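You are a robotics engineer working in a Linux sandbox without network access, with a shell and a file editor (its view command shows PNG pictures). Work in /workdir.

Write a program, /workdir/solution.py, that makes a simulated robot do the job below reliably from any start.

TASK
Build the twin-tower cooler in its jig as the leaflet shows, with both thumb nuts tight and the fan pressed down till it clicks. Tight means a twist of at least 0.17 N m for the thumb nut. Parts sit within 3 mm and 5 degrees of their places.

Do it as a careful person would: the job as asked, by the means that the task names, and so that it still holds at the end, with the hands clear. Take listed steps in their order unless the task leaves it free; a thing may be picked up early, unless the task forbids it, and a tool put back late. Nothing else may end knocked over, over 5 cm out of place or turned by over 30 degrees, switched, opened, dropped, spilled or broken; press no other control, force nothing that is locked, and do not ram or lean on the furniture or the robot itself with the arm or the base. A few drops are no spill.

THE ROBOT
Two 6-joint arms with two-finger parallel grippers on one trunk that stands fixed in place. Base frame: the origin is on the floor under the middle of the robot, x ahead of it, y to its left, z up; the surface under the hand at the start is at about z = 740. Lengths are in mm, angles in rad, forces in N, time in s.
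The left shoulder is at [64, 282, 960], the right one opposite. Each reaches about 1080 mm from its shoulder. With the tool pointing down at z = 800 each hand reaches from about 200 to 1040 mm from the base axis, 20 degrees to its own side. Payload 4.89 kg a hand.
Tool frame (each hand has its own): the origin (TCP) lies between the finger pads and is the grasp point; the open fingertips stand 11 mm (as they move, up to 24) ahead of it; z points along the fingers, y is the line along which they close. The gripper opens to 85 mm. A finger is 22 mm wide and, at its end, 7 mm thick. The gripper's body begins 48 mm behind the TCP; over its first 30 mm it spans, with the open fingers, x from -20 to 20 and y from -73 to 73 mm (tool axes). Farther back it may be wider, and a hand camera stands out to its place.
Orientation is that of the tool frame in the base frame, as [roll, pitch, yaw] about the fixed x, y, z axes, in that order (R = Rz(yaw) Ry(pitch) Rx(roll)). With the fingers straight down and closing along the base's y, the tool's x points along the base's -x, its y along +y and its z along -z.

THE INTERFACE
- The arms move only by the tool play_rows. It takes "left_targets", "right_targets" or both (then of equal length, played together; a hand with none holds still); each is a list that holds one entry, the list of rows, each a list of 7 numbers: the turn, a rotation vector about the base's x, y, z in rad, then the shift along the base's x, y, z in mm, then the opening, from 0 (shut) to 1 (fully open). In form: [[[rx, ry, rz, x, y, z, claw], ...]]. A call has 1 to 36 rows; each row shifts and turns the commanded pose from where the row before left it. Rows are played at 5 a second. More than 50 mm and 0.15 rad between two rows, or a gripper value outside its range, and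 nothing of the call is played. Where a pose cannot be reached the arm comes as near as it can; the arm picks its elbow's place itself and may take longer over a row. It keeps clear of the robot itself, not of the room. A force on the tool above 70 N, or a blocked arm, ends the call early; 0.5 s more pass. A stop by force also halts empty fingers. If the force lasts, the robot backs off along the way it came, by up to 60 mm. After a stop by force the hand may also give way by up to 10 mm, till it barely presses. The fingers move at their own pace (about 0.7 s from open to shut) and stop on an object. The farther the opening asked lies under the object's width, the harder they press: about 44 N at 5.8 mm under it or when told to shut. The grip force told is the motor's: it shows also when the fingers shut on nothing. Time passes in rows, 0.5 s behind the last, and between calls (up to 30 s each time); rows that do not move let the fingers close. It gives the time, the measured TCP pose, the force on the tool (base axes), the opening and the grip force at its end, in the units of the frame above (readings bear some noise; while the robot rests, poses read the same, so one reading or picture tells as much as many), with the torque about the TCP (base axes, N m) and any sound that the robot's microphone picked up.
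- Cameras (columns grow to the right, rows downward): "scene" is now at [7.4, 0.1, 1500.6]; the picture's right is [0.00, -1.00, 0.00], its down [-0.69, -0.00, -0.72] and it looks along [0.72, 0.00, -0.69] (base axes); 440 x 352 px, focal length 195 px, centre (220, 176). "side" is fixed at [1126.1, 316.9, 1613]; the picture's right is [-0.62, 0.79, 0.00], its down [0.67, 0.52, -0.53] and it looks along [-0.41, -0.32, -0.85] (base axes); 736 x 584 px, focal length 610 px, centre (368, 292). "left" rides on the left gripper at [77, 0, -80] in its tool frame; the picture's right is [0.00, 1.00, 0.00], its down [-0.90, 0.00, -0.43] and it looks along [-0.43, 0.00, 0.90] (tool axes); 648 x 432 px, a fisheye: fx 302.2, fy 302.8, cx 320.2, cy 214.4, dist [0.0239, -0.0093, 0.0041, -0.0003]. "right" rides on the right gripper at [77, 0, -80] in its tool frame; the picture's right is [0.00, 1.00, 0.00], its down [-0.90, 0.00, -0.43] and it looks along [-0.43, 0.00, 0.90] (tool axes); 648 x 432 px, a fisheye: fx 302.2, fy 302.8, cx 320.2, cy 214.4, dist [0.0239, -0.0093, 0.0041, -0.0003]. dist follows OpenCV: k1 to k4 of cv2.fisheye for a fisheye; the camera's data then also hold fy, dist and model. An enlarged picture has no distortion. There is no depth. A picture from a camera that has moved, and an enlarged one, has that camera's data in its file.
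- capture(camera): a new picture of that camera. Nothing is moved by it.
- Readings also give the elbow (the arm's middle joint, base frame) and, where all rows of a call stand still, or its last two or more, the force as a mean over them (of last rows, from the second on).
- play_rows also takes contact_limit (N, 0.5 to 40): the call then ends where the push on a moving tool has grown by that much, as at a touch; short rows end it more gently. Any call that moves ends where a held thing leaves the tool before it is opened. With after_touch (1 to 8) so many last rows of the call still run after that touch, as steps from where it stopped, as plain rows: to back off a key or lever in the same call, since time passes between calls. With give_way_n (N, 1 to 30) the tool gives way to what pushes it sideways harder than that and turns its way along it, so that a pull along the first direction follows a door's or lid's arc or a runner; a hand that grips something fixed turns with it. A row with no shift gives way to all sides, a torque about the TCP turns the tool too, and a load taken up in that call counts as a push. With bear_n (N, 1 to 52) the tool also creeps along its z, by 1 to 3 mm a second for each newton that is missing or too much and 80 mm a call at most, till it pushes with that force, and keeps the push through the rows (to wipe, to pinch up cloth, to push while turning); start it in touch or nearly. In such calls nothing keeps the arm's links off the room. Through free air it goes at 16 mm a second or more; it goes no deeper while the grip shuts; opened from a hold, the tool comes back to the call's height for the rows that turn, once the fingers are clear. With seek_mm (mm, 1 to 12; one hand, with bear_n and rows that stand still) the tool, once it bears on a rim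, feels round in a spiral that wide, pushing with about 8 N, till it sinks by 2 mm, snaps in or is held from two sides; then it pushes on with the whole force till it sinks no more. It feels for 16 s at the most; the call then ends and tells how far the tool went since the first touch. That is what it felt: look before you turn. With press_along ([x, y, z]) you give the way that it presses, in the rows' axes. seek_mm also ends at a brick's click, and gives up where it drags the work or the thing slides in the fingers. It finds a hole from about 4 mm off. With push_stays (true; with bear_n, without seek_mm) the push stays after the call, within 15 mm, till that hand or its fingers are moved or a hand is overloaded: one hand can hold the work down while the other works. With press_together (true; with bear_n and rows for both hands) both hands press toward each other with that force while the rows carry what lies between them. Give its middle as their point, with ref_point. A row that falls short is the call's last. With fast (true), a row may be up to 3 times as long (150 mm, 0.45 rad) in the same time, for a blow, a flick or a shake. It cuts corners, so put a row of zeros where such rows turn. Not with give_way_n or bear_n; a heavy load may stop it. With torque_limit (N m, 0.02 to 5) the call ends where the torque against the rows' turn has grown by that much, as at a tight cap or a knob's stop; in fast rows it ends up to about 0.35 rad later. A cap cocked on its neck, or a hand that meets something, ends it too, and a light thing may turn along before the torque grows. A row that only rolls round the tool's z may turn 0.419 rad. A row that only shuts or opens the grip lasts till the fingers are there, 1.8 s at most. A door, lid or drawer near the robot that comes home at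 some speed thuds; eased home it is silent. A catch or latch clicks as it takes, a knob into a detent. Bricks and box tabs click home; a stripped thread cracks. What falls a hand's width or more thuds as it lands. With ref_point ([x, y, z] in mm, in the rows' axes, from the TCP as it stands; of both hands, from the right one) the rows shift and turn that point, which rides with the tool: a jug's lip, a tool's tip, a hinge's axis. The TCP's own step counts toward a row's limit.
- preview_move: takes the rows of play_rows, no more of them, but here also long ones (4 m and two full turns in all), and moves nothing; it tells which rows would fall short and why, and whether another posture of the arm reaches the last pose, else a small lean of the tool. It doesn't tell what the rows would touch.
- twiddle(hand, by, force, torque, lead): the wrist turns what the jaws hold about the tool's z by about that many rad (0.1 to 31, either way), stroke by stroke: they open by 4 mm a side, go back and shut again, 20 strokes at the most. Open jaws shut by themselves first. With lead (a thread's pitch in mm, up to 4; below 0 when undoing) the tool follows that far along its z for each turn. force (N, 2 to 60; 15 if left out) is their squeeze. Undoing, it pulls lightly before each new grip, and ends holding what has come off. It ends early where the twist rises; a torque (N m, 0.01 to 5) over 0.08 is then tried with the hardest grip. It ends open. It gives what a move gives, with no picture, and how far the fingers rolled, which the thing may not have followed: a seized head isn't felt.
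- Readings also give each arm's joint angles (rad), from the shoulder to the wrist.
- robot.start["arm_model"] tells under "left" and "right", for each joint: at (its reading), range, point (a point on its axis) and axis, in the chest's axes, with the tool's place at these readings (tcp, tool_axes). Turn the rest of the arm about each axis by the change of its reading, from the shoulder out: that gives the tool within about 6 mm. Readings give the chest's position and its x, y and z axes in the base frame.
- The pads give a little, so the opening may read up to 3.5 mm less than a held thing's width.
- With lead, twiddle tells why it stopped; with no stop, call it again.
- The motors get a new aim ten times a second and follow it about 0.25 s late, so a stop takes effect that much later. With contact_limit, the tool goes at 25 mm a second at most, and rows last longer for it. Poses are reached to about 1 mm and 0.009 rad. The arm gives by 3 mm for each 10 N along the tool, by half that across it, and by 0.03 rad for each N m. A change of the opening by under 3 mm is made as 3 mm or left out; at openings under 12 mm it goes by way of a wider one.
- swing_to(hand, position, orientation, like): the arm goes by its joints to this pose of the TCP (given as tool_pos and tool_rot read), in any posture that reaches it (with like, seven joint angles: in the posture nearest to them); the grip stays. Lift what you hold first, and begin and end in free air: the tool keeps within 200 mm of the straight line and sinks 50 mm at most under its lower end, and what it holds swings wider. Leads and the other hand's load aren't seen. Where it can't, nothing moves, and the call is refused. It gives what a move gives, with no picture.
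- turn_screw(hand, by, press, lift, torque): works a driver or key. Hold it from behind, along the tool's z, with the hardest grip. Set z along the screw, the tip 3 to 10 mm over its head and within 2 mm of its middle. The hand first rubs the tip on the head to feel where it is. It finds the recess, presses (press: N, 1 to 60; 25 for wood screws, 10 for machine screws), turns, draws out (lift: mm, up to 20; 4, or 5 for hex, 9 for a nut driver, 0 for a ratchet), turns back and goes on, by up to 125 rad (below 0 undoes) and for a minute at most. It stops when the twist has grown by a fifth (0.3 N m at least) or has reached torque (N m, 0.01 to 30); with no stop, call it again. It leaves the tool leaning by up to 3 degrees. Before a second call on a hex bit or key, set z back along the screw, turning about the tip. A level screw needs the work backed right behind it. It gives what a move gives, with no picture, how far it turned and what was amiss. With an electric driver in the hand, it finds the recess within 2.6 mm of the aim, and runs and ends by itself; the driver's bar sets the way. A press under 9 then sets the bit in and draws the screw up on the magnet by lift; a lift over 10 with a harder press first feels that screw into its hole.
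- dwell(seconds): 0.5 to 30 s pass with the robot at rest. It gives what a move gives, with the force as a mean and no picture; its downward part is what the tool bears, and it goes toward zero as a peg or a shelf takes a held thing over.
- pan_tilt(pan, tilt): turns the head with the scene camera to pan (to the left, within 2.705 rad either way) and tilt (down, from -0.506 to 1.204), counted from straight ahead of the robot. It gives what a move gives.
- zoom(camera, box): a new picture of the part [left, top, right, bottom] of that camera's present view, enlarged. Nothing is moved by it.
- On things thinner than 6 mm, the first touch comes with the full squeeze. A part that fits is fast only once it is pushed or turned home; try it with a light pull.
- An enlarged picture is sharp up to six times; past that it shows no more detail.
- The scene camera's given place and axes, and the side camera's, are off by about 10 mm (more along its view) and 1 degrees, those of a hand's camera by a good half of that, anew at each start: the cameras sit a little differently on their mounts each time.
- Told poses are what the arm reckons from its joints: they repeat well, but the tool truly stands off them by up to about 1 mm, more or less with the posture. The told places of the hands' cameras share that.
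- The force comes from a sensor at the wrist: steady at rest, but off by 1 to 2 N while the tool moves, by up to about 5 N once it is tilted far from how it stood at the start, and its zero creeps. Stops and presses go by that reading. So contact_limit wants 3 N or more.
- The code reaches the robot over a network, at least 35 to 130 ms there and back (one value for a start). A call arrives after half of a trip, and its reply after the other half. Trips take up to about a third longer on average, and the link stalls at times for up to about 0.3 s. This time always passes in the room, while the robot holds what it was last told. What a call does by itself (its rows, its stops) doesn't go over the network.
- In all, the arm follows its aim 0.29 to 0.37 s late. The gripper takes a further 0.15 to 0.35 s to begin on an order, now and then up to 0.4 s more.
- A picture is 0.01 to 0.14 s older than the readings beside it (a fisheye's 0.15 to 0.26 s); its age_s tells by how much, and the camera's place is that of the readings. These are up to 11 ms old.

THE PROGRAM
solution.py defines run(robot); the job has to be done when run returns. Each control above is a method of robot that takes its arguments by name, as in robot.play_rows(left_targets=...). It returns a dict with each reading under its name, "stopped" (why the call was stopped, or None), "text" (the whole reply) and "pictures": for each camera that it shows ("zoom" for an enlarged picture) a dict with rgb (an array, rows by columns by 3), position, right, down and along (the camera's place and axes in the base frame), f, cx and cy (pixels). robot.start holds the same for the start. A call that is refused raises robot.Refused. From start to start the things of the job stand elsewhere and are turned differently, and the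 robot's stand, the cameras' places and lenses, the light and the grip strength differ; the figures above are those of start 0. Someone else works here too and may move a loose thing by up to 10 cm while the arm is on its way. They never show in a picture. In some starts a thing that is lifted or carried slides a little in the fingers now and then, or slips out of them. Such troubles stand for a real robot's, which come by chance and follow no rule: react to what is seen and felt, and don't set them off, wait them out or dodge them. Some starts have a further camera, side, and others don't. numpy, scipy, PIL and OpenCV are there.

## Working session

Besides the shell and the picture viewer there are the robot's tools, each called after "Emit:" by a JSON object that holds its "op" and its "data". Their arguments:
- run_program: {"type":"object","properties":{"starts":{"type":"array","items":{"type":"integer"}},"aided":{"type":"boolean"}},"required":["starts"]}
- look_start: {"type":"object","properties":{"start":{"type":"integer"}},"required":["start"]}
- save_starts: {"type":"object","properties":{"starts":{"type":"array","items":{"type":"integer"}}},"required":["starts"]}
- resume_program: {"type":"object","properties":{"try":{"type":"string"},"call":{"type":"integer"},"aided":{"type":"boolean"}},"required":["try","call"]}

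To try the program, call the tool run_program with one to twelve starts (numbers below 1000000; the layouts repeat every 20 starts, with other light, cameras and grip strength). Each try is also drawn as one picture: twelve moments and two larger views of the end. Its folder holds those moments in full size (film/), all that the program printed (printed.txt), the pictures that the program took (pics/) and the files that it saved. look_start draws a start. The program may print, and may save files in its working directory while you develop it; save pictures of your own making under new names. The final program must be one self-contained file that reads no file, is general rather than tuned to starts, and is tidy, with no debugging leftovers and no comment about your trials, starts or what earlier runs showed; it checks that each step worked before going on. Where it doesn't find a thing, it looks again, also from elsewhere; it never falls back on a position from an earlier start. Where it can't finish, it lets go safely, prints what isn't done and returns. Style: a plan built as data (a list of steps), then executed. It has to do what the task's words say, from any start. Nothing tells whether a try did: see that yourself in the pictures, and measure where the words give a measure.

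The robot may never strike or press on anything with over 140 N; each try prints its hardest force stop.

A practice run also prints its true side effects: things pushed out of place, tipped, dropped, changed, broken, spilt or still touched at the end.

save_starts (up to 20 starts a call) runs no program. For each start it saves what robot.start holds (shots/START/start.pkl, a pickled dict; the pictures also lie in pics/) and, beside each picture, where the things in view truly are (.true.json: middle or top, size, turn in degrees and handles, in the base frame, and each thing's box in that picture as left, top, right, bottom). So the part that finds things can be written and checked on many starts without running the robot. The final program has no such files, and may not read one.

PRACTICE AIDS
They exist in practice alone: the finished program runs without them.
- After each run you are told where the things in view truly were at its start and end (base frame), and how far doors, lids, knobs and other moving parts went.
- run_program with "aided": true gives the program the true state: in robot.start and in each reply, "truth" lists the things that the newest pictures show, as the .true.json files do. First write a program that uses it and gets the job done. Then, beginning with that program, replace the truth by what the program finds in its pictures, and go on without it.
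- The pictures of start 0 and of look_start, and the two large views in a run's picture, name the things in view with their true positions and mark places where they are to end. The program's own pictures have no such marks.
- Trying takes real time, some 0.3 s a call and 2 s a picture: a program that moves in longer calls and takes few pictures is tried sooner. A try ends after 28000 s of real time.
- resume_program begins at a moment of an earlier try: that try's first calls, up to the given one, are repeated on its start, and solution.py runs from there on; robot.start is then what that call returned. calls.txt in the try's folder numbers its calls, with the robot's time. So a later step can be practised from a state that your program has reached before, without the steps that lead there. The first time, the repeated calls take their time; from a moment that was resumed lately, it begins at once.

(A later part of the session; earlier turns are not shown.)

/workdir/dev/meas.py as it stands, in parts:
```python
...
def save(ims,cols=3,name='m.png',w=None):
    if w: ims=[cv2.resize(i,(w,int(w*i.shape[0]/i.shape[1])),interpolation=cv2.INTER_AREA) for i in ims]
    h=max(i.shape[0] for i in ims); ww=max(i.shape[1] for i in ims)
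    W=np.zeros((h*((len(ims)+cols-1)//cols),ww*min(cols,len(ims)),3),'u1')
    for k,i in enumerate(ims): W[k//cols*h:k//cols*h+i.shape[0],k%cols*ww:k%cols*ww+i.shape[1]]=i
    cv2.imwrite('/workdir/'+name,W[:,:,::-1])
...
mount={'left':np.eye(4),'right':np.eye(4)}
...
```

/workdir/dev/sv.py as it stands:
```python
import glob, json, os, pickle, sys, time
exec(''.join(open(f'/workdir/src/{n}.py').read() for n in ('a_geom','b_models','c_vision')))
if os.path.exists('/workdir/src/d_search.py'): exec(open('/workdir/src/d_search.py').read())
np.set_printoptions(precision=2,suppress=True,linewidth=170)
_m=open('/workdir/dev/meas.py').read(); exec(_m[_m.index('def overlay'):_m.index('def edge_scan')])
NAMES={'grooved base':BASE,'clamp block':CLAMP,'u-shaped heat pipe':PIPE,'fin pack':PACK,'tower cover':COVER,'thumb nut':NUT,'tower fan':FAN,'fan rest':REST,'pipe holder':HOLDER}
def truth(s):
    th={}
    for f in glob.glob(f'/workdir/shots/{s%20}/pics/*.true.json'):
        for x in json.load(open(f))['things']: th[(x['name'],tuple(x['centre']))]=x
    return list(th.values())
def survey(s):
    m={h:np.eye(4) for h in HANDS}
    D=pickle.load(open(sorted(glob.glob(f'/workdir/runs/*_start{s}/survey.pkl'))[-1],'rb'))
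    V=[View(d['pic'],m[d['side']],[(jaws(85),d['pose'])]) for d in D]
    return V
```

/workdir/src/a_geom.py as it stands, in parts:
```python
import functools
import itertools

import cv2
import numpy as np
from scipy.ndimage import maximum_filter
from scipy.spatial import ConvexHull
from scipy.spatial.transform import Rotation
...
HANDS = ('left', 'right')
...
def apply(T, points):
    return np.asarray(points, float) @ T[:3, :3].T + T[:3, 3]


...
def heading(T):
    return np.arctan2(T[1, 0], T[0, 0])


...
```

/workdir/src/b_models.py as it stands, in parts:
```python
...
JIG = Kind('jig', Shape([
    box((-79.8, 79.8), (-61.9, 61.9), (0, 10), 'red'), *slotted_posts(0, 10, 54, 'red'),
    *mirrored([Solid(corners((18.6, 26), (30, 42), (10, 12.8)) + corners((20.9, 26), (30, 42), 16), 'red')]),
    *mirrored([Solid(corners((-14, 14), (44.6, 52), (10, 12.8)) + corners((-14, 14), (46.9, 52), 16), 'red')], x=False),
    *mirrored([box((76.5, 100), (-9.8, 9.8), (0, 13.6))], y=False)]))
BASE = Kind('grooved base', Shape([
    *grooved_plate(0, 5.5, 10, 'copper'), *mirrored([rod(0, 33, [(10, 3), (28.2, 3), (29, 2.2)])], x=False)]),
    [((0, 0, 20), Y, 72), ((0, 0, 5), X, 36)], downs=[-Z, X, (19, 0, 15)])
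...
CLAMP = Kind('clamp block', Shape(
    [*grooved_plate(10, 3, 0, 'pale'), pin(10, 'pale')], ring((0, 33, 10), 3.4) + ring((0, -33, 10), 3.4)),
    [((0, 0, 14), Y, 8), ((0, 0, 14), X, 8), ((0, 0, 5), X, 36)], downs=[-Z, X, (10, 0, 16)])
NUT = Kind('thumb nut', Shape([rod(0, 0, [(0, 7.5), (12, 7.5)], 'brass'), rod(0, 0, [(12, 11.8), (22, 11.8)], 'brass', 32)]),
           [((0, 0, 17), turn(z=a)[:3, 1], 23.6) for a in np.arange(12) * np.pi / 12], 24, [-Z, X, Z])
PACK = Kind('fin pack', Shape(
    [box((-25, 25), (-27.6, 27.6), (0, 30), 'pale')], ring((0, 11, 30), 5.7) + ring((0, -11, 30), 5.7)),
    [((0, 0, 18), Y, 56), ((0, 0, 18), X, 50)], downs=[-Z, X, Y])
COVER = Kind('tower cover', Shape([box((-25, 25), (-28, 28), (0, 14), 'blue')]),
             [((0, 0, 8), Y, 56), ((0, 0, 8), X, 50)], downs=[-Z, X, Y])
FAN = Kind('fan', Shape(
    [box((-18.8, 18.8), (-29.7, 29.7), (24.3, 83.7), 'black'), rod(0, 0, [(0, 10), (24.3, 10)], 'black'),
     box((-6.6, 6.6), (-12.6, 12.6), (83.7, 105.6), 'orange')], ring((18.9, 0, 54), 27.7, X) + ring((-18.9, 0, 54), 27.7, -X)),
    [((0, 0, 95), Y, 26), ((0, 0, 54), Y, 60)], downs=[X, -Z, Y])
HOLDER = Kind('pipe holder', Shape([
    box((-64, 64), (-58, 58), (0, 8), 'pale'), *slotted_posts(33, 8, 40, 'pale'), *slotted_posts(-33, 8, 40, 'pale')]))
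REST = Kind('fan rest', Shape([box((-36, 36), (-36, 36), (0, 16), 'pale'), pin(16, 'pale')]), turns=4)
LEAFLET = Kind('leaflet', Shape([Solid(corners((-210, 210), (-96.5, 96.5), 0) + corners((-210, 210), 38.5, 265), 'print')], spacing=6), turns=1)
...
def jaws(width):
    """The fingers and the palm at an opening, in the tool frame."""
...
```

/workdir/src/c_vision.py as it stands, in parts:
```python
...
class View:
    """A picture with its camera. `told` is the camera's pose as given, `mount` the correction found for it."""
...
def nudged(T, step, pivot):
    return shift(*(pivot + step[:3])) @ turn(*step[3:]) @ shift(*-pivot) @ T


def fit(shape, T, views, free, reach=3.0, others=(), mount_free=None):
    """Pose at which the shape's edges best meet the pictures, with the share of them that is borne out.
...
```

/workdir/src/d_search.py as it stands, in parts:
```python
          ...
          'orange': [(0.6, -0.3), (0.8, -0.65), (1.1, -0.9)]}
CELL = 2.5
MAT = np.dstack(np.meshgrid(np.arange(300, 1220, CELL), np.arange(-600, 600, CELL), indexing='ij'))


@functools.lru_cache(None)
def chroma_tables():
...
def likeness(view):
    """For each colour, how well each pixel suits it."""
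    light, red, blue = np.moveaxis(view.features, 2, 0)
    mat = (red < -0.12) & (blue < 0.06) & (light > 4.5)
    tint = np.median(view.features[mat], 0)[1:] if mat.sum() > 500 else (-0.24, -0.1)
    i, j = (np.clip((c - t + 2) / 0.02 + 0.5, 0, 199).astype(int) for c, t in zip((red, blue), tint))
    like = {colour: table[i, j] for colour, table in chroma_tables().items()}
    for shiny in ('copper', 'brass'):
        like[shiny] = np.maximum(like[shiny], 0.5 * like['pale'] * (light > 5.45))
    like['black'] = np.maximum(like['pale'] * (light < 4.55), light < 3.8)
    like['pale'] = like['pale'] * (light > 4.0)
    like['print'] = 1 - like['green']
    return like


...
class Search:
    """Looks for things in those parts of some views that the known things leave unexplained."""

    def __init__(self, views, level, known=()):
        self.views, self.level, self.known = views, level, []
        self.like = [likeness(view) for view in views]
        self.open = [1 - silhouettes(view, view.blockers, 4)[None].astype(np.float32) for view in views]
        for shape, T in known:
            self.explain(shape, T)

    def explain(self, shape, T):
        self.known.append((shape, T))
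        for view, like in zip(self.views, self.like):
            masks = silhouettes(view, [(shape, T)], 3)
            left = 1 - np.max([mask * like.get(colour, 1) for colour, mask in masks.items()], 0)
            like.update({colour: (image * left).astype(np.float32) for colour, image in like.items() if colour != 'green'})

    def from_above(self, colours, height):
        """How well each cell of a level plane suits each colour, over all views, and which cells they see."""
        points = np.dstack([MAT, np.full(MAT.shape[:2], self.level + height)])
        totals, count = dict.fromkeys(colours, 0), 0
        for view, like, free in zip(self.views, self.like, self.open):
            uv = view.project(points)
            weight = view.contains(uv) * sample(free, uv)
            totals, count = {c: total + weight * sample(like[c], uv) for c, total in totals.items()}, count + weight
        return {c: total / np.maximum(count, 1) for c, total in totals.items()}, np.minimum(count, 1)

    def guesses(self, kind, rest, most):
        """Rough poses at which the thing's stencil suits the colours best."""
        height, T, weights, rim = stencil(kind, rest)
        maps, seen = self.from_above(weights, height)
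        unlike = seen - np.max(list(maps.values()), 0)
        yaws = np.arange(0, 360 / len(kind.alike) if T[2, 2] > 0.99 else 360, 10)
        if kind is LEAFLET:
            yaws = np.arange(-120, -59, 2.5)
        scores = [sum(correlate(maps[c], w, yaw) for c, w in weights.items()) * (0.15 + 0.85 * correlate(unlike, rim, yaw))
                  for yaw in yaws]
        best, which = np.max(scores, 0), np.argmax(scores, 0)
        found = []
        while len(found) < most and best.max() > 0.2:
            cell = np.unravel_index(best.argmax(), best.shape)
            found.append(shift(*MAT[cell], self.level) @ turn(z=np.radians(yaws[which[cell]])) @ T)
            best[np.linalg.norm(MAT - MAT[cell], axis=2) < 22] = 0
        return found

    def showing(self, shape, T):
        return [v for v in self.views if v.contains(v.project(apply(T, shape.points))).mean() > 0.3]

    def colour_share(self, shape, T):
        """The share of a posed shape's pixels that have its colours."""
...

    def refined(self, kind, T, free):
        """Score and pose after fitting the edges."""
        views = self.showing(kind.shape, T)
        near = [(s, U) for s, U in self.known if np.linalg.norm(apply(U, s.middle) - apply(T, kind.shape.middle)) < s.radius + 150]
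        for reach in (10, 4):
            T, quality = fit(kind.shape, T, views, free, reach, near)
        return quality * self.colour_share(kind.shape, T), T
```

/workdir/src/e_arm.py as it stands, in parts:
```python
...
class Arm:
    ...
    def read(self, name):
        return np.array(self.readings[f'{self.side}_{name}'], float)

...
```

Emit:
{"op": "run_program", "data": {"starts": [120,121,122,123,124,125,126,127,128,129]}}

```text
start 120: the program ran to its end; ended at 59 s after 33 calls; force stops 0; side effects: none; picture: runs/015_start120/film.png
truly, at the start (base frame, mm): grooved base middle [645.0, -44.0, 754.0], turned -91.0 degrees; clamp block middle [654.0, 48.0, 750.0], turned 82.0 degrees; u-shaped heat pipe middle [858.0, 272.0, 801.0], turned -90.0 degrees; u-shaped heat pipe middle [924.0, 272.0, 801.0], turned -90.0 degrees; fin pack middle [652.0, -182.0, 755.0], turned -87.0 degrees; fin pack middle [965.0, -12.0, 755.0], turned -100.0 degrees; fin pack middle [866.0, -122.0, 755.0], turned 8.0 degrees; fin pack middle [987.0, -231.0, 755.0], turned -96.0 degrees; tower cover middle [857.0, -346.0, 747.0], turned 26.0 degrees; tower cover middle [776.0, -223.0, 747.0], turned 98.0 degrees; thumb nut middle [642.0, -363.0, 751.0], turned 132.0 degrees; thumb nut middle [640.0, -260.0, 751.0], turned 11.0 degrees; tower fan middle [754.0, 160.0, 775.0], turned -24.0 degrees; fan rest middle [716.0, 168.0, 753.0], turned -59.0 degrees; pipe holder middle [902.0, 272.0, 760.0], turned -90.0 degrees
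truly, at the end (base frame, mm): grooved base middle [645.0, -44.0, 754.0], turned -91.0 degrees; clamp block middle [654.0, 48.0, 750.0], turned 82.0 degrees; u-shaped heat pipe middle [858.0, 272.0, 801.0], turned -90.0 degrees; u-shaped heat pipe middle [924.0, 272.0, 801.0], turned -90.0 degrees; fin pack middle [652.0, -182.0, 755.0], turned -87.0 degrees; fin pack middle [965.0, -12.0, 755.0], turned -100.0 degrees; fin pack middle [866.0, -122.0, 755.0], turned 8.0 degrees; fin pack middle [987.0, -231.0, 755.0], turned -96.0 degrees; tower cover middle [857.0, -346.0, 747.0], turned 26.0 degrees; tower cover middle [776.0, -223.0, 747.0], turned 98.0 degrees; thumb nut middle [642.0, -363.0, 751.0], turned 132.0 degrees; thumb nut middle [640.0, -260.0, 751.0], turned 11.0 degrees; tower fan middle [754.0, 160.0, 775.0], turned -24.0 degrees

start 121: the program ran to its end; ended at 61 s after 33 calls; force stops 0; side effects: none; picture: runs/015_start121/film.png
truly, at the start (base frame, mm): grooved base middle [486.0, 369.0, 754.0], turned 1.0 degrees; clamp block middle [532.0, 116.0, 750.0], turned -83.0 degrees; u-shaped heat pipe middle [650.0, 421.0, 801.0], turned -98.0 degrees; u-shaped heat pipe middle [716.0, 412.0, 801.0], turned -98.0 degrees; fin pack middle [854.0, -143.0, 755.0], turned -143.0 degrees; fin pack middle [515.0, 2.0, 755.0], turned -108.0 degrees; fin pack middle [733.0, -87.0, 755.0], turned 113.0 degrees; fin pack middle [740.0, -174.0, 755.0], turned -88.0 degrees; tower cover middle [650.0, -225.0, 747.0], turned -129.0 degrees; tower cover middle [527.0, -142.0, 747.0], turned -32.0 degrees; thumb nut middle [610.0, -57.0, 751.0], turned 179.0 degrees; thumb nut middle [498.0, 221.0, 751.0], turned 42.0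 degrees; tower fan middle [762.0, 118.0, 766.0], turned -16.0 degrees; pipe holder middle [694.0, 415.0, 760.0], turned -98.0 degrees; fan rest middle [560.0, 365.0, 753.0], turned -90.0 degrees; cooler leaflet middle [960.0, 139.0, 873.0], turned -86.0 degrees
truly, at the end (base frame, mm): grooved base middle [486.0, 369.0, 754.0], turned 1.0 degrees; clamp block middle [532.0, 116.0, 750.0], turned -83.0 degrees; u-shaped heat pipe middle [650.0, 421.0, 801.0], turned -98.0 degrees; u-shaped heat pipe middle [716.0, 412.0, 801.0], turned -98.0 degrees; fin pack middle [854.0, -143.0, 755.0], turned -143.0 degrees; fin pack middle [515.0, 2.0, 755.0], turned -108.0 degrees; fin pack middle [733.0, -87.0, 755.0], turned 113.0 degrees; fin pack middle [740.0, -174.0, 755.0], turned -88.0 degrees; tower cover middle [650.0, -225.0, 747.0], turned -129.0 degrees; tower cover middle [527.0, -142.0, 747.0], turned -32.0 degrees; thumb nut middle [610.0, -57.0, 751.0], turned 179.0 degrees; thumb nut middle [498.0, 221.0, 751.0], turned 42.0 degrees; tower fan middle [762.0, 118.0, 766.0], turned -16.0 degrees; fan rest middle [560.0, 365.0, 753.0], turned -90.0 degrees; pipe holder middle [694.0, 415.0, 760.0], turned -98.0 degrees

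start 122: the program ran to its end; ended at 58 s after 33 calls; force stops 0; side effects: none; picture: runs/015_start122/film.png
truly, at the start (base frame, mm): grooved base middle [534.0, 60.0, 754.0], turned 79.0 degrees; clamp block middle [530.0, 204.0, 750.0], turned 115.0 degrees; u-shaped heat pipe middle [675.0, 387.0, 801.0], turned -87.0 degrees; u-shaped heat pipe middle [741.0, 391.0, 801.0], turned -87.0 degrees; fin pack middle [751.0, -113.0, 755.0], turned -42.0 degrees; fin pack middle [696.0, 7.0, 755.0], turned -59.0 degrees; fin pack middle [654.0, -280.0, 755.0], turned 173.0 degrees; fin pack middle [576.0, -194.0, 755.0], turned -21.0 degrees; tower cover middle [583.0, -33.0, 747.0], turned 54.0 degrees; tower cover middle [495.0, -163.0, 747.0], turned -178.0 degrees; thumb nut middle [505.0, -2.0, 751.0], turned 14.0 degrees; thumb nut middle [770.0, 270.0, 751.0], turned 169.0 degrees; tower fan middle [574.0, 363.0, 775.0], turned 12.0 degrees; fan rest middle [540.0, 359.0, 753.0], turned -54.0 degrees; pipe holder middle [719.0, 389.0, 760.0], turned -87.0 degrees
truly, at the end (base frame, mm): grooved base middle [534.0, 60.0, 754.0], turned 79.0 degrees; clamp block middle [530.0, 204.0, 750.0], turned 115.0 degrees; u-shaped heat pipe middle [675.0, 387.0, 801.0], turned -87.0 degrees; u-shaped heat pipe middle [741.0, 391.0, 801.0], turned -87.0 degrees; fin pack middle [751.0, -113.0, 755.0], turned -42.0 degrees; fin pack middle [696.0, 7.0, 755.0], turned -59.0 degrees; fin pack middle [654.0, -280.0, 755.0], turned 173.0 degrees; fin pack middle [576.0, -194.0, 755.0], turned -21.0 degrees; tower cover middle [583.0, -33.0, 747.0], turned 54.0 degrees; tower cover middle [495.0, -163.0, 747.0], turned -178.0 degrees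; thumb nut middle [505.0, -2.0, 751.0], turned 14.0 degrees; thumb nut middle [770.0, 270.0, 751.0], turned 169.0 degrees; tower fan middle [574.0, 363.0, 775.0], turned 12.0 degrees; fan rest middle [540.0, 359.0, 753.0], turned -54.0 degrees; pipe holder middle [719.0, 389.0, 760.0], turned -87.0 degrees

start 123: the program ran to its end; ended at 61 s after 33 calls; force stops 0; side effects: none; picture: runs/015_start123/film.png
truly, at the start (base frame, mm): grooved base middle [645.0, 172.0, 754.0], turned -62.0 degrees; clamp block middle [647.0, 32.0, 750.0], turned -133.0 degrees; u-shaped heat pipe middle [765.0, 325.0, 801.0], turned -54.0 degrees; u-shaped heat pipe middle [818.0, 364.0, 801.0], turned -54.0 degrees; fin pack middle [756.0, -48.0, 755.0], turned -3.0 degrees; fin pack middle [783.0, -282.0, 755.0], turned 37.0 degrees; fin pack middle [872.0, -15.0, 755.0], turned 38.0 degrees; fin pack middle [865.0, -160.0, 755.0], turned -7.0 degrees; tower cover middle [621.0, -96.0, 747.0], turned 99.0 degrees; tower cover middle [706.0, -304.0, 747.0], turned -1.0 degrees; thumb nut middle [588.0, 295.0, 751.0], turned -156.0 degrees; thumb nut middle [679.0, 106.0, 751.0], turned -177.0 degrees; tower fan middle [914.0, 72.0, 759.0], turned 52.0 degrees; fan rest middle [660.0, 315.0, 753.0], turned -90.0 degrees; pipe holder middle [801.0, 351.0, 760.0], turned -54.0 degrees
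truly, at the end (base frame, mm): grooved base middle [645.0, 172.0, 754.0], turned -62.0 degrees; clamp block middle [647.0, 32.0, 750.0], turned -133.0 degrees; u-shaped heat pipe middle [765.0, 325.0, 801.0], turned -54.0 degrees; u-shaped heat pipe middle [818.0, 364.0, 801.0], turned -54.0 degrees; fin pack middle [756.0, -48.0, 755.0], turned -3.0 degrees; fin pack middle [783.0, -282.0, 755.0], turned 37.0 degrees; fin pack middle [872.0, -15.0, 755.0], turned 38.0 degrees; fin pack middle [865.0, -160.0, 755.0], turned -7.0 degrees; tower cover middle [621.0, -96.0, 747.0], turned 99.0 degrees; tower cover middle [706.0, -304.0, 747.0], turned -1.0 degrees; thumb nut middle [588.0, 295.0, 751.0], turned -156.0 degrees; thumb nut middle [679.0, 106.0, 751.0], turned -177.0 degrees; tower fan middle [914.0, 72.0, 759.0], turned 52.0 degrees; fan rest middle [660.0, 315.0, 753.0], turned -90.0 degrees

start 124: the program ran to its end; ended at 60 s after 33 calls; force stops 0; side effects: none; picture: runs/015_start124/film.png
truly, at the start (base frame, mm): grooved base middle [661.0, -59.0, 754.0], turned 37.0 degrees; clamp block middle [684.0, 52.0, 750.0], turned -86.0 degrees; u-shaped heat pipe middle [805.0, 230.0, 801.0], turned -85.0 degrees; u-shaped heat pipe middle [871.0, 236.0, 801.0], turned -85.0 degrees; fin pack middle [932.0, -115.0, 755.0], turned 180.0 degrees; fin pack middle [994.0, -253.0, 755.0], turned 148.0 degrees; fin pack middle [804.0, -165.0, 755.0], turned 135.0 degrees; fin pack middle [643.0, -183.0, 755.0], turned -178.0 degrees; tower cover middle [765.0, -437.0, 747.0], turned -151.0 degrees; tower cover middle [769.0, -320.0, 747.0], turned 89.0 degrees; thumb nut middle [976.0, -26.0, 751.0], turned -151.0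 degrees; thumb nut middle [923.0, -43.0, 751.0], turned 107.0 degrees; tower fan middle [650.0, 175.0, 769.0], turned -100.0 degrees; fan rest middle [676.0, 230.0, 753.0], turned -100.0 degrees; pipe holder middle [849.0, 234.0, 760.0], turned -85.0 degrees
truly, at the end (base frame, mm): grooved base middle [661.0, -59.0, 754.0], turned 37.0 degrees; clamp block middle [684.0, 52.0, 750.0], turned -86.0 degrees; u-shaped heat pipe middle [805.0, 230.0, 801.0], turned -85.0 degrees; u-shaped heat pipe middle [871.0, 236.0, 801.0], turned -85.0 degrees; fin pack middle [932.0, -115.0, 755.0], turned 180.0 degrees; fin pack middle [994.0, -253.0, 755.0], turned 148.0 degrees; fin pack middle [804.0, -165.0, 755.0], turned 135.0 degrees; fin pack middle [643.0, -183.0, 755.0], turned -178.0 degrees; tower cover middle [765.0, -437.0, 747.0], turned -151.0 degrees; tower cover middle [769.0, -320.0, 747.0], turned 89.0 degrees; thumb nut middle [976.0, -26.0, 751.0], turned -151.0 degrees; thumb nut middle [923.0, -43.0, 751.0], turned 107.0 degrees; tower fan middle [650.0, 175.0, 769.0], turned -100.0 degrees

start 125: the program ran to its end; ended at 59 s after 33 calls; force stops 0; side effects: none; picture: runs/015_start125/film.png
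truly, at the start (base frame, mm): grooved base middle [656.0, 138.0, 754.0], turned -18.0 degrees; clamp block middle [585.0, 115.0, 750.0], turned 179.0 degrees; u-shaped heat pipe middle [773.0, 355.0, 801.0], turned -97.0 degrees; u-shaped heat pipe middle [839.0, 347.0, 801.0], turned -97.0 degrees; fin pack middle [750.0, -10.0, 755.0], turned -71.0 degrees; fin pack middle [939.0, -131.0, 755.0], turned 83.0 degrees; fin pack middle [741.0, -101.0, 755.0], turned -154.0 degrees; fin pack middle [851.0, -140.0, 755.0], turned 51.0 degrees; tower cover middle [697.0, -187.0, 747.0], turned 5.0 degrees; tower cover middle [613.0, -32.0, 747.0], turned -31.0 degrees; thumb nut middle [854.0, 39.0, 751.0], turned 20.0 degrees; thumb nut middle [873.0, 242.0, 751.0], turned 43.0 degrees; tower fan middle [618.0, 417.0, 759.0], turned 33.0 degrees; fan rest middle [644.0, 350.0, 753.0], turned -65.0 degrees
truly, at the end (base frame, mm): grooved base middle [656.0, 138.0, 754.0], turned -18.0 degrees; clamp block middle [585.0, 115.0, 750.0], turned 179.0 degrees; u-shaped heat pipe middle [773.0, 355.0, 801.0], turned -97.0 degrees; u-shaped heat pipe middle [839.0, 347.0, 801.0], turned -97.0 degrees; fin pack middle [750.0, -10.0, 755.0], turned -71.0 degrees; fin pack middle [939.0, -131.0, 755.0], turned 83.0 degrees; fin pack middle [741.0, -101.0, 755.0], turned -154.0 degrees; fin pack middle [851.0, -140.0, 755.0], turned 51.0 degrees; tower cover middle [697.0, -187.0, 747.0], turned 5.0 degrees; tower cover middle [613.0, -32.0, 747.0], turned -31.0 degrees; thumb nut middle [854.0, 39.0, 751.0], turned 20.0 degrees; thumb nut middle [873.0, 242.0, 751.0], turned 43.0 degrees; tower fan middle [618.0, 417.0, 759.0], turned 33.0 degrees; fan rest middle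 [644.0, 350.0, 753.0], turned -65.0 degrees

start 126: the program ran to its end; ended at 62 s after 33 calls; force stops 0; side effects: none; picture: runs/015_start126/film.png
truly, at the start (base frame, mm): grooved base middle [637.0, 84.0, 754.0], turned -81.0 degrees; clamp block middle [570.0, -99.0, 750.0], turned 127.0 degrees; u-shaped heat pipe middle [791.0, 259.0, 801.0], turned -87.0 degrees; u-shaped heat pipe middle [857.0, 262.0, 801.0], turned -87.0 degrees; fin pack middle [794.0, -169.0, 755.0], turned 127.0 degrees; fin pack middle [665.0, -289.0, 755.0], turned -123.0 degrees; fin pack middle [685.0, -139.0, 755.0], turned 27.0 degrees; fin pack middle [862.0, -343.0, 755.0], turned 145.0 degrees; tower cover middle [624.0, -6.0, 747.0], turned -122.0 degrees; tower cover middle [576.0, -202.0, 747.0], turned -59.0 degrees; thumb nut middle [869.0, -91.0, 751.0], turned -149.0 degrees; thumb nut middle [587.0, -381.0, 751.0], turned -100.0 degrees; tower fan middle [708.0, 159.0, 768.0], turned -92.0 degrees; fan rest middle [673.0, 218.0, 753.0], turned -92.0 degrees; pipe holder middle [836.0, 261.0, 760.0], turned -87.0 degrees
truly, at the end (base frame, mm): grooved base middle [637.0, 84.0, 754.0], turned -81.0 degrees; clamp block middle [570.0, -99.0, 750.0], turned 127.0 degrees; u-shaped heat pipe middle [791.0, 259.0, 801.0], turned -87.0 degrees; u-shaped heat pipe middle [857.0, 262.0, 801.0], turned -87.0 degrees; fin pack middle [794.0, -169.0, 755.0], turned 127.0 degrees; fin pack middle [665.0, -289.0, 755.0], turned -123.0 degrees; fin pack middle [685.0, -139.0, 755.0], turned 27.0 degrees; fin pack middle [862.0, -343.0, 755.0], turned 145.0 degrees; tower cover middle [624.0, -6.0, 747.0], turned -122.0 degrees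; tower cover middle [576.0, -202.0, 747.0], turned -59.0 degrees; thumb nut middle [869.0, -91.0, 751.0], turned -149.0 degrees; thumb nut middle [587.0, -381.0, 751.0], turned -100.0 degrees; tower fan middle [708.0, 159.0, 768.0], turned -92.0 degrees

start 127: the program ran to its end; ended at 59 s after 33 calls; force stops 0; side effects: none; picture: runs/015_start127/film.png
truly, at the start (base frame, mm): grooved base middle [504.0, 232.0, 754.0], turned 152.0 degrees; clamp block middle [414.0, 207.0, 750.0], turned 27.0 degrees; u-shaped heat pipe middle [656.0, 361.0, 801.0], turned -116.0 degrees; u-shaped heat pipe middle [716.0, 332.0, 801.0], turned -116.0 degrees; fin pack middle [456.0, -11.0, 755.0], turned -131.0 degrees; fin pack middle [657.0, -90.0, 755.0], turned 62.0 degrees; fin pack middle [544.0, -155.0, 755.0], turned 47.0 degrees; fin pack middle [646.0, -216.0, 755.0], turned -40.0 degrees; tower cover middle [740.0, -68.0, 747.0], turned -175.0 degrees; tower cover middle [442.0, 85.0, 747.0], turned -91.0 degrees; thumb nut middle [734.0, 76.0, 751.0], turned -144.0 degrees; thumb nut middle [746.0, -144.0, 751.0], turned 121.0 degrees; tower fan middle [446.0, 367.0, 760.0], turned -178.0 degrees; fan rest middle [537.0, 371.0, 753.0], turned -103.0 degrees; pipe holder middle [696.0, 342.0, 760.0], turned -116.0 degrees; cooler leaflet middle [920.0, 86.0, 873.0], turned -83.0 degrees
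truly, at the end (base frame, mm): grooved base middle [504.0, 232.0, 754.0], turned 152.0 degrees; clamp block middle [414.0, 207.0, 750.0], turned 27.0 degrees; u-shaped heat pipe middle [656.0, 361.0, 801.0], turned -116.0 degrees; u-shaped heat pipe middle [716.0, 332.0, 801.0], turned -116.0 degrees; fin pack middle [456.0, -11.0, 755.0], turned -131.0 degrees; fin pack middle [657.0, -90.0, 755.0], turned 62.0 degrees; fin pack middle [544.0, -155.0, 755.0], turned 47.0 degrees; fin pack middle [646.0, -216.0, 755.0], turned -40.0 degrees; tower cover middle [740.0, -68.0, 747.0], turned -175.0 degrees; tower cover middle [442.0, 85.0, 747.0], turned -91.0 degrees; thumb nut middle [734.0, 76.0, 751.0], turned -144.0 degrees; thumb nut middle [746.0, -144.0, 751.0], turned 121.0 degrees; tower fan middle [446.0, 367.0, 760.0], turned -178.0 degrees; fan rest middle [537.0, 371.0, 753.0], turned -103.0 degrees; pipe holder middle [696.0, 342.0, 760.0], turned -116.0 degrees

start 128: the program ran to its end; ended at 60 s after 33 calls; force stops 0; side effects: none; picture: runs/015_start128/film.png
truly, at the start (base frame, mm): grooved base middle [848.0, 41.0, 754.0], turned -162.0 degrees; clamp block middle [583.0, -5.0, 750.0], turned 25.0 degrees; u-shaped heat pipe middle [767.0, 233.0, 801.0], turned -82.0 degrees; u-shaped heat pipe middle [833.0, 242.0, 801.0], turned -82.0 degrees; fin pack middle [828.0, -162.0, 755.0], turned 143.0 degrees; fin pack middle [807.0, -276.0, 755.0], turned 158.0 degrees; fin pack middle [852.0, -49.0, 755.0], turned -94.0 degrees; fin pack middle [855.0, -365.0, 755.0], turned 177.0 degrees; tower cover middle [642.0, -351.0, 747.0], turned 134.0 degrees; tower cover middle [762.0, -429.0, 747.0], turned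 -132.0 degrees; thumb nut middle [505.0, 49.0, 751.0], turned -114.0 degrees; thumb nut middle [732.0, -235.0, 751.0], turned 137.0 degrees; tower fan middle [521.0, 154.0, 768.0], turned -109.0 degrees; fan rest middle [577.0, 209.0, 753.0], turned -109.0 degrees
truly, at the end (base frame, mm): grooved base middle [848.0, 41.0, 754.0], turned -162.0 degrees; clamp block middle [583.0, -5.0, 750.0], turned 25.0 degrees; u-shaped heat pipe middle [767.0, 233.0, 801.0], turned -82.0 degrees; u-shaped heat pipe middle [833.0, 242.0, 801.0], turned -82.0 degrees; fin pack middle [828.0, -162.0, 755.0], turned 143.0 degrees; fin pack middle [807.0, -276.0, 755.0], turned 158.0 degrees; fin pack middle [852.0, -49.0, 755.0], turned -94.0 degrees; fin pack middle [855.0, -365.0, 755.0], turned 177.0 degrees; tower cover middle [642.0, -351.0, 747.0], turned 134.0 degrees; tower cover middle [762.0, -429.0, 747.0], turned -132.0 degrees; thumb nut middle [505.0, 49.0, 751.0], turned -114.0 degrees; thumb nut middle [732.0, -235.0, 751.0], turned 137.0 degrees; tower fan middle [521.0, 154.0, 768.0], turned -109.0 degrees

start 129: the program ran to its end; ended at 62 s after 33 calls; force stops 0; side effects: none; picture: runs/015_start129/film.png
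truly, at the start (base frame, mm): grooved base middle [571.0, 126.0, 754.0], turned 91.0 degrees; clamp block middle [634.0, -58.0, 750.0], turned -180.0 degrees; u-shaped heat pipe middle [740.0, 275.0, 801.0], turned -116.0 degrees; u-shaped heat pipe middle [799.0, 246.0, 801.0], turned -116.0 degrees; fin pack middle [619.0, -179.0, 755.0], turned -148.0 degrees; fin pack middle [568.0, -272.0, 755.0], turned -168.0 degrees; fin pack middle [833.0, -115.0, 755.0], turned -51.0 degrees; fin pack middle [714.0, -211.0, 755.0], turned 104.0 degrees; tower cover middle [800.0, -303.0, 747.0], turned -146.0 degrees; tower cover middle [656.0, -316.0, 747.0], turned -162.0 degrees; thumb nut middle [758.0, -142.0, 751.0], turned -119.0 degrees; thumb nut middle [560.0, -59.0, 751.0], turned 83.0 degrees; tower fan middle [784.0, 99.0, 765.0], turned 90.0 degrees; fan rest middle [610.0, 215.0, 753.0], turned -90.0 degrees; pipe holder middle [780.0, 256.0, 760.0], turned -116.0 degrees
truly, at the end (base frame, mm): grooved base middle [571.0, 126.0, 754.0], turned 91.0 degrees; clamp block middle [634.0, -58.0, 750.0], turned -180.0 degrees; u-shaped heat pipe middle [740.0, 275.0, 801.0], turned -116.0 degrees; u-shaped heat pipe middle [799.0, 246.0, 801.0], turned -116.0 degrees; fin pack middle [619.0, -179.0, 755.0], turned -148.0 degrees; fin pack middle [568.0, -272.0, 755.0], turned -168.0 degrees; fin pack middle [833.0, -115.0, 755.0], turned -51.0 degrees; fin pack middle [714.0, -211.0, 755.0], turned 104.0 degrees; tower cover middle [800.0, -303.0, 747.0], turned -146.0 degrees; tower cover middle [656.0, -316.0, 747.0], turned -162.0 degrees; thumb nut middle [758.0, -142.0, 751.0], turned -119.0 degrees; thumb nut middle [560.0, -59.0, 751.0], turned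 83.0 degrees; tower fan middle [784.0, 99.0, 765.0], turned 90.0 degrees
```

```bash
cd /workdir && cat >> dev/sv.py <<'E'

def survey(s,cal=False):
    m={h:np.eye(4) for h in HANDS}
    D=pickle.load(open(sorted(glob.glob(f'/workdir/runs/*_start{s}/survey.pkl'))[-1],'rb'))
    V=[View(d['pic'],m[d['side']],[(jaws(85),d['pose'])]) for d in D]
    for v,d in zip(V,D): v.side=d['side']; v.cal=d.get('cal',False)
    return V
PAL={'green':(0,120,0),'pale':(230,230,230),'blue':(0,0,255),'copper':(200,110,60),'brass':(230,220,0),'red':(255,0,0),'orange':(255,150,0),'black':(0,0,0)}
def labels(like):
    w=sum(like[c] for c in PAL)[...,None]
    return ((sum(like[c][...,None]*np.array(PAL[c]) for c in PAL)+np.array([255,0,255])*1e-3)/(w+1e-3)).astype('u1')
E
cat > dev/t5.py <<'E'
exec(open('/workdir/dev/sv.py').read())
ims=[]
for s in (123,125,126):
    V=survey(s)
    for i in (3,2,9): ims+=[V[i].picture['rgb'],labels(likeness(V[i]))]
save(ims,6,w=300)
E
python dev/t5.py; cat runs/015*/log.txt | grep -v "^  \[" | head; grep -h "out of reach" runs/015*/log.txt | cut -c1-200 | head -5
```

```text
(no output)
```

View /workdir/m.png

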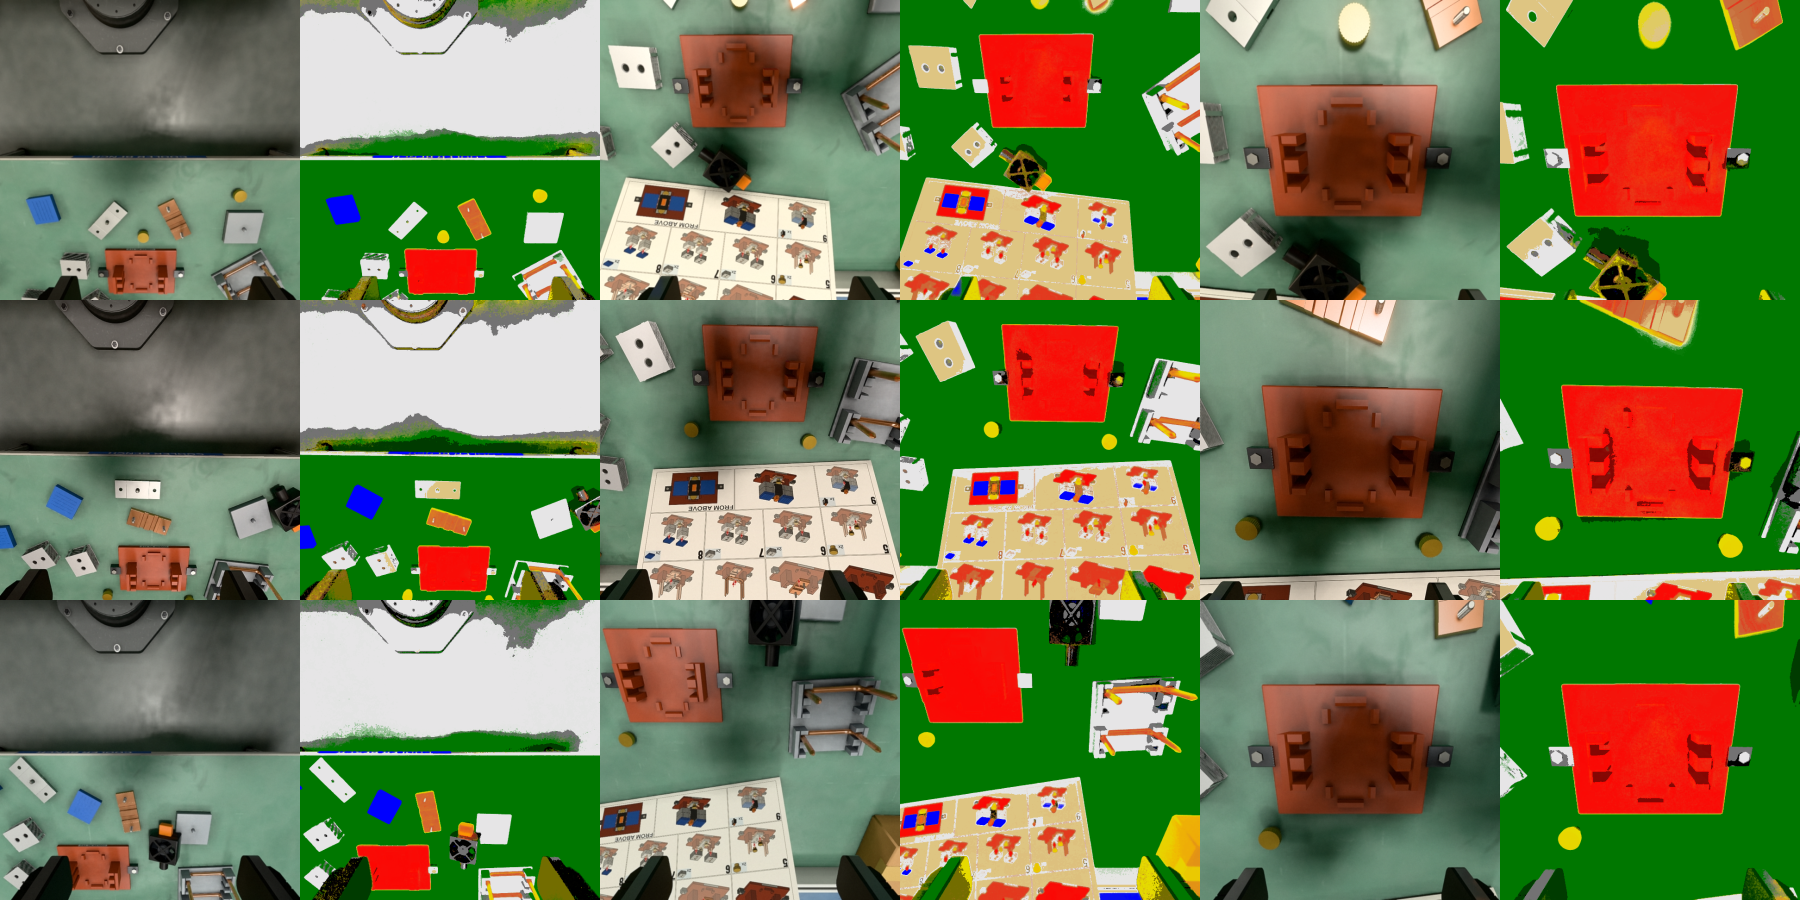

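```bash
cd /workdir && python - <<'E'
s=open('/workdir/src/d_search.py').read()
s=s.replace("like['print'] = 1 - like['green']","like['print'] = (1 - like['green']) * (light > 4.8)")
s=s.replace("mask * like.get(colour, 1) for","mask if colour in (None, 'print') else mask * like[colour] for")
s=s.replace("axis=2) < 22] = 0","axis=2) < max(22, kind.shape.radius / 3)] = 0")
s=s.replace("""    def __init__(self, views, level, known=()):
        self.views, self.level, self.known = views, level, []""","""    def __init__(self, views, known=()):
        self.views, self.known = views, []""").replace("self.level + height","TABLE + height").replace("self.level)","TABLE)")
old=s[s.index("    def refined("):]
new='''    def refined(self, kind, T, free, reaches=(9, 3)):
        """Score and pose after fitting the edges."""
        views = self.showing(kind.shape, T)
        near = [(s, U) for s, U in self.known if np.linalg.norm(apply(U, s.middle) - apply(T, kind.shape.middle)) < s.radius + 150]
        for reach in reaches:
            T, quality = fit(kind.shape, T, views, free, reach, near)
        return quality * self.colour_share(kind.shape, T), T

    def candidates(self, kind, rest, most):
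        """Scored poses of a thing that rests on the table, or on or against something."""
        found = []
        for T in self.guesses(kind, rest, most):
            middle = apply(T, kind.shape.middle)
            spins = (0, np.pi / 2) if kind in (PACK, COVER, HOLDER) else (0,)
            score, T = max((self.refined(kind, nudged(T, np.r_[0, 0, 0, 0, 0, a], middle), FLAT) for a in spins), key=first)
            found.append((score, T))
        return found
'''
s=s.replace(old,new)
s=s.replace("CELL = 2.5\n","CELL = 2.5\nFLAT = np.array([6, 6, 0.3, 0, 0, 0.1])\nLOOSE = np.array([6, 6, 8, 0.15, 0.15, 0.1])\nfirst = operator.itemgetter(0)\n")
open('/workdir/src/d_search.py','w').write(s)
s=open('/workdir/src/a_geom.py').read()
s=s.replace("import itertools\n","import itertools\nimport operator\n").replace("from scipy.ndimage import maximum_filter\n","")
open('/workdir/src/a_geom.py','w').write(s)
E
cat >> dev/sv.py <<'E'
def calibrated(s,verbose=False):
    V=survey(s); S=Search(V[:8]); jig0=S.guesses(JIG,0,1)[0]; J=[]
    for side in HANDS:
        jig=jig0; C=[v for v in V if v.side==side and v.cal]
        for reach in (14,6,2):
            jig,q=fit(JIG.shape,jig,C,[8,8,0,0,0,.1],reach,mount_free=[5,5,6,.01,.01,.01])
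        J.append(jig)
        if verbose: print(s,side,jig[:3,3],round(np.degrees(heading(jig)),2),round(q,2),C[0].mount[:3,3],np.degrees(Rotation.from_matrix(C[0].mount[:3,:3]).as_rotvec()))
    return V,J[0]
E
cat > dev/t4.py <<'E'
exec(open('/workdir/dev/sv.py').read())
for s in range(120,130):
    V,jig=calibrated(s,True); t=time.time(); S=Search(V,[(JIG.shape,jig)])
    th=truth(s)
    for K in (LEAFLET,HOLDER,FAN,REST,COVER,PACK,CLAMP,BASE,NUT):
        n={PACK:4,COVER:2,NUT:2}.get(K,1)
        c=sorted(S.candidates(K,0,n+2),key=first,reverse=True); out=[]
        for q,T in c:
            m=apply(T,K.shape.middle)
            d=min([np.linalg.norm(m[:2]-t['centre'][:2]) for t in th if NAMES.get(t['name'],LEAFLET) is K]+[99])
            out.append(f'{q:.2f}/{d:.1f}')
        for q,T in c[:n]: S.explain(K.shape,T)
        print('  ',K.name[:6],*out,end='')
    print(f' {time.time()-t:.0f}s')
E
python dev/t4.py
```

```text
120 left [829.92  50.55 740.  ] 91.54 0.78 [ 2.95  4.66 -1.35] [ 0.37  0.61 -1.41]
120 right [830.54  49.15 740.  ] 90.29 0.79 [ 1.83  2.43 -4.62] [-0.86  0.65 -0.01]
   leafle 0.05/99.0 0.04/99.0 0.03/99.0   pipe h 0.42/4.1 0.25/22.8 0.07/99.0   fan 0.25/4.2 0.23/99.0 0.14/99.0   fan re 0.18/99.0 0.16/99.0 0.14/99.0   tower  0.58/1.9 0.55/1.9 0.23/15.2 0.15/16.8   fin pa 0.47/3.1 0.45/1.2 0.42/4.3 0.35/0.9 0.29/99.0 0.21/99.0   clamp  0.35/5.3 0.23/99.0 0.13/99.0   groove 0.31/5.7 0.26/18.4 0.04/22.9   thumb  0.63/2.4 0.63/3.0 0.19/99.0 0.18/99.0 10s
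121 left [679.19 149.61 740.  ] 88.92 0.74 [ 1.61  4.2  -3.46] [-0.39 -0.69  0.93]
121 right [679.08 149.15 740.  ] 91.65 0.76 [ 3.2  -4.11 11.65] [-0.16  0.9  -2.26]
   leafle 0.05/99.0 0.04/99.0 0.03/99.0   pipe h 0.39/4.3 0.11/99.0 0.09/99.0   fan 0.25/2.8 0.12/99.0 0.11/19.8   fan re 0.52/3.7 0.15/99.0 0.14/99.0   tower  0.45/8.3 0.28/12.4 0.23/15.3 0.15/13.9   fin pa 0.38/1.3 0.31/7.5 0.30/5.3 0.21/99.0 0.21/99.0 0.08/99.0   clamp  0.22/99.0 0.15/99.0 0.15/99.0   groove 0.52/2.1 0.27/28.8 0.14/99.0   thumb  0.50/5.5 0.36/99.0 0.31/99.0 0.30/99.0 9s
122 left [680.51 150.93 740.  ] 91.89 0.77 [ 2.66 -1.26  6.47] [-0.44  0.8  -1.57]
122 right [680.32 149.25 740.  ] 90.79 0.79 [ 0.94 -1.24  9.61] [ 0.84  0.35 -0.61]
   leafle 0.14/99.0 0.10/99.0 0.03/99.0   pipe h 0.17/99.0 0.15/99.0 0.14/99.0   fan 0.34/6.8 0.25/17.5 0.24/21.8   fan re 0.16/99.0 0.14/99.0 0.09/99.0   tower  0.59/0.5 0.35/6.1 0.21/13.1 0.19/12.0   fin pa 0.51/1.7 0.37/1.9 0.29/1.5 0.24/99.0 0.18/99.0 0.15/99.0   clamp  0.41/2.7 0.30/99.0 0.24/99.0   groove 0.37/2.7 0.28/26.2 0.15/19.4   thumb  0.37/99.0 0.37/2.4 0.30/1.4 0.27/99.0 10s
123 left [779.54 100.5  740.  ] 88.91 0.78 [-5.   -4.32  0.14] [-0.06 -0.96  0.89]
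123 right [780.09  99.94 740.  ] 90.57 0.8 [ 2.15  2.09 -6.21] [ 0.28  0.28 -1.19]
   leafle 0.24/99.0 0.18/99.0 0.17/99.0   pipe h 0.26/2.3 0.19/16.4 0.14/22.7   fan 0.20/8.3 0.11/99.0 0.07/99.0   fan re 0.48/4.6 0.22/99.0 0.19/99.0   tower  0.51/2.2 0.48/5.3 0.47/5.2 0.35/6.4   fin pa 0.47/0.8 0.42/1.8 0.42/3.2 0.31/3.9 0.29/99.0 0.20/99.0   clamp  0.43/3.3 0.24/29.9 0.16/22.8   groove 0.35/1.2 0.24/28.7 0.14/16.8   thumb  0.43/4.2 0.30/0.5 0.17/99.0 0.16/99.0 13s
124 left [830.05   0.08 740.  ] 89.1 0.81 [1.41 2.02 7.68] [ 0.19 -0.51  1.31]
124 right [829.84   1.68 740.  ] 90.49 0.8 [-0.57 -2.95 12.73] [-0.19  0.42 -0.42]
   leafle 0.16/99.0 0.10/99.0 0.06/99.0   pipe h 0.31/1.5 0.18/13.2 0.08/99.0   fan 0.21/4.0 0.18/99.0 0.14/99.0   fan re 0.49/4.2 0.23/99.0 0.17/99.0   tower  0.55/2.0 0.46/1.9 0.45/1.9 0.22/13.0   fin pa 0.61/3.9 0.49/3.9 0.42/2.9 0.38/2.4 0.34/99.0 0.11/99.0   clamp  0.36/2.0 0.29/99.0 0.24/99.0   groove 0.39/5.0 0.18/26.5 0.10/25.2   thumb  0.47/1.7 0.44/2.4 0.19/99.0 0.17/99.0 11s
125 left [779.62 150.73 740.  ] 91.55 0.8 [ 4.5  -2.44  1.7 ] [-0.66  1.21 -1.97]
125 right [780.56 151.03 740.  ] 89.62 0.77 [-0.84 -0.4   4.59] [ 0.47 -0.14  0.55]
   leafle 0.19/99.0 0.04/99.0 0.03/99.0   pipe h 0.26/2.1 0.19/21.3 0.12/25.1   fan 0.38/5.2 0.15/99.0 0.14/25.6   fan re 0.44/7.7 0.17/99.0 0.14/99.0   tower  0.61/6.6 0.54/0.6 0.54/0.6 0.23/12.9   fin pa 0.49/2.2 0.43/1.7 0.37/2.8 0.35/4.0 0.28/99.0 0.22/11.5   clamp  0.60/4.2 0.29/18.9 0.23/26.9   groove 0.36/3.0 0.24/25.0 0.16/24.8   thumb  0.44/4.0 0.43/99.0 0.38/99.0 0.36/4.5 12s
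126 left [780.13   0.01 740.  ] 89.33 0.78 [-2.5   6.69 -1.07] [ 0.34 -0.07  0.74]
126 right [779.41   0.29 740.  ] 90.8 0.8 [-8.28 -0.81  5.51] [-0.38  0.68 -0.45]
   leafle 0.37/99.0 0.19/99.0 0.18/99.0   pipe h 0.38/1.1 0.21/19.8 0.17/19.7   fan 0.27/4.0 0.11/99.0 0.08/20.1   fan re 0.46/3.3 0.13/99.0 0.11/99.0   tower  0.55/2.9 0.54/4.3 0.46/1.9 0.13/35.2   fin pa 0.47/2.6 0.45/2.6 0.36/1.8 0.34/99.0 0.33/2.0 0.27/99.0   clamp  0.59/3.3 0.30/23.1 0.30/26.1   groove 0.42/2.0 0.29/26.1 0.15/16.9   thumb  0.55/3.0 0.36/1.0 0.23/99.0 0.19/99.0 12s
127 left [630.23 100.52 740.  ] 90.29 0.78 [ 6.27 -3.35  6.92] [ 0.15  0.07 -0.29]
127 right [630.87  99.81 740.  ] 90.98 0.78 [  5.02  -0.36 -12.08] [ 0.05  0.89 -0.44]
   leafle 0.18/18.8 0.15/90.5 0.11/99.0   pipe h 0.49/1.2 0.14/22.8 0.07/99.0   fan 0.54/1.6 0.19/16.6 0.12/99.0   fan re 0.68/1.3 0.14/99.0 0.11/99.0   tower  0.66/3.6 0.36/2.0 0.36/1.9 0.19/99.0   fin pa 0.51/0.6 0.42/2.8 0.42/4.6 0.41/3.9 0.21/13.0 0.14/99.0   clamp  0.72/0.9 0.31/99.0 0.20/99.0   groove 0.54/0.7 0.30/21.1 0.25/23.2   thumb  0.58/1.1 0.39/99.0 0.35/3.9 0.19/99.0 11s
128 left [730.24   0.44 740.  ] 89.59 0.78 [-0.78  2.41 12.21] [-0.44  0.32  0.11]
128 right [731.39   0.22 740.  ] 88.91 0.79 [ 0.44  5.01 11.41] [ 0.09 -0.86  1.74]
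   leafle 0.28/99.0 0.13/99.0 0.02/99.0   pipe h 0.38/1.3 0.19/15.9 0.18/26.1   fan 0.45/2.9 0.15/21.0 0.13/21.6   fan re 0.61/0.5 0.17/99.0 0.16/99.0   tower  0.51/2.7 0.50/4.2 0.26/11.8 0.21/12.6   fin pa 0.46/2.4 0.44/1.7 0.25/99.0 0.25/99.0 0.24/99.0 0.13/99.0   clamp  0.43/99.0 0.40/2.9 0.26/20.4   groove 0.44/1.3 0.24/20.7 0.21/30.7   thumb  0.46/1.0 0.25/5.8 0.19/99.0 0.17/99.0 11s
129 left [730.44  -1.17 740.  ] 89.56 0.78 [-0.48  0.84 -1.05] [ 0.28 -0.28  0.98]
129 right [729.79  -1.04 740.  ] 91.93 0.78 [ 0.57 -2.61 11.88] [-0.41  0.38 -1.99]
   leafle 0.34/99.0 0.19/99.0 0.04/99.0   pipe h 0.41/1.6 0.19/19.0 0.17/27.1   fan 0.32/3.1 0.19/18.7 0.15/25.1   fan re 0.63/2.2 0.14/99.0 0.12/99.0   tower  0.45/8.0 0.30/2.3 0.19/12.9 0.15/17.2   fin pa 0.44/5.1 0.39/1.9 0.28/99.0 0.26/99.0 0.22/99.0 0.16/99.0   clamp  0.41/3.8 0.21/25.4 0.21/22.1   groove 0.39/1.7 0.27/22.5 0.11/21.0   thumb  0.56/2.5 0.35/1.7 0.19/99.0 0.16/99.0 12s
```

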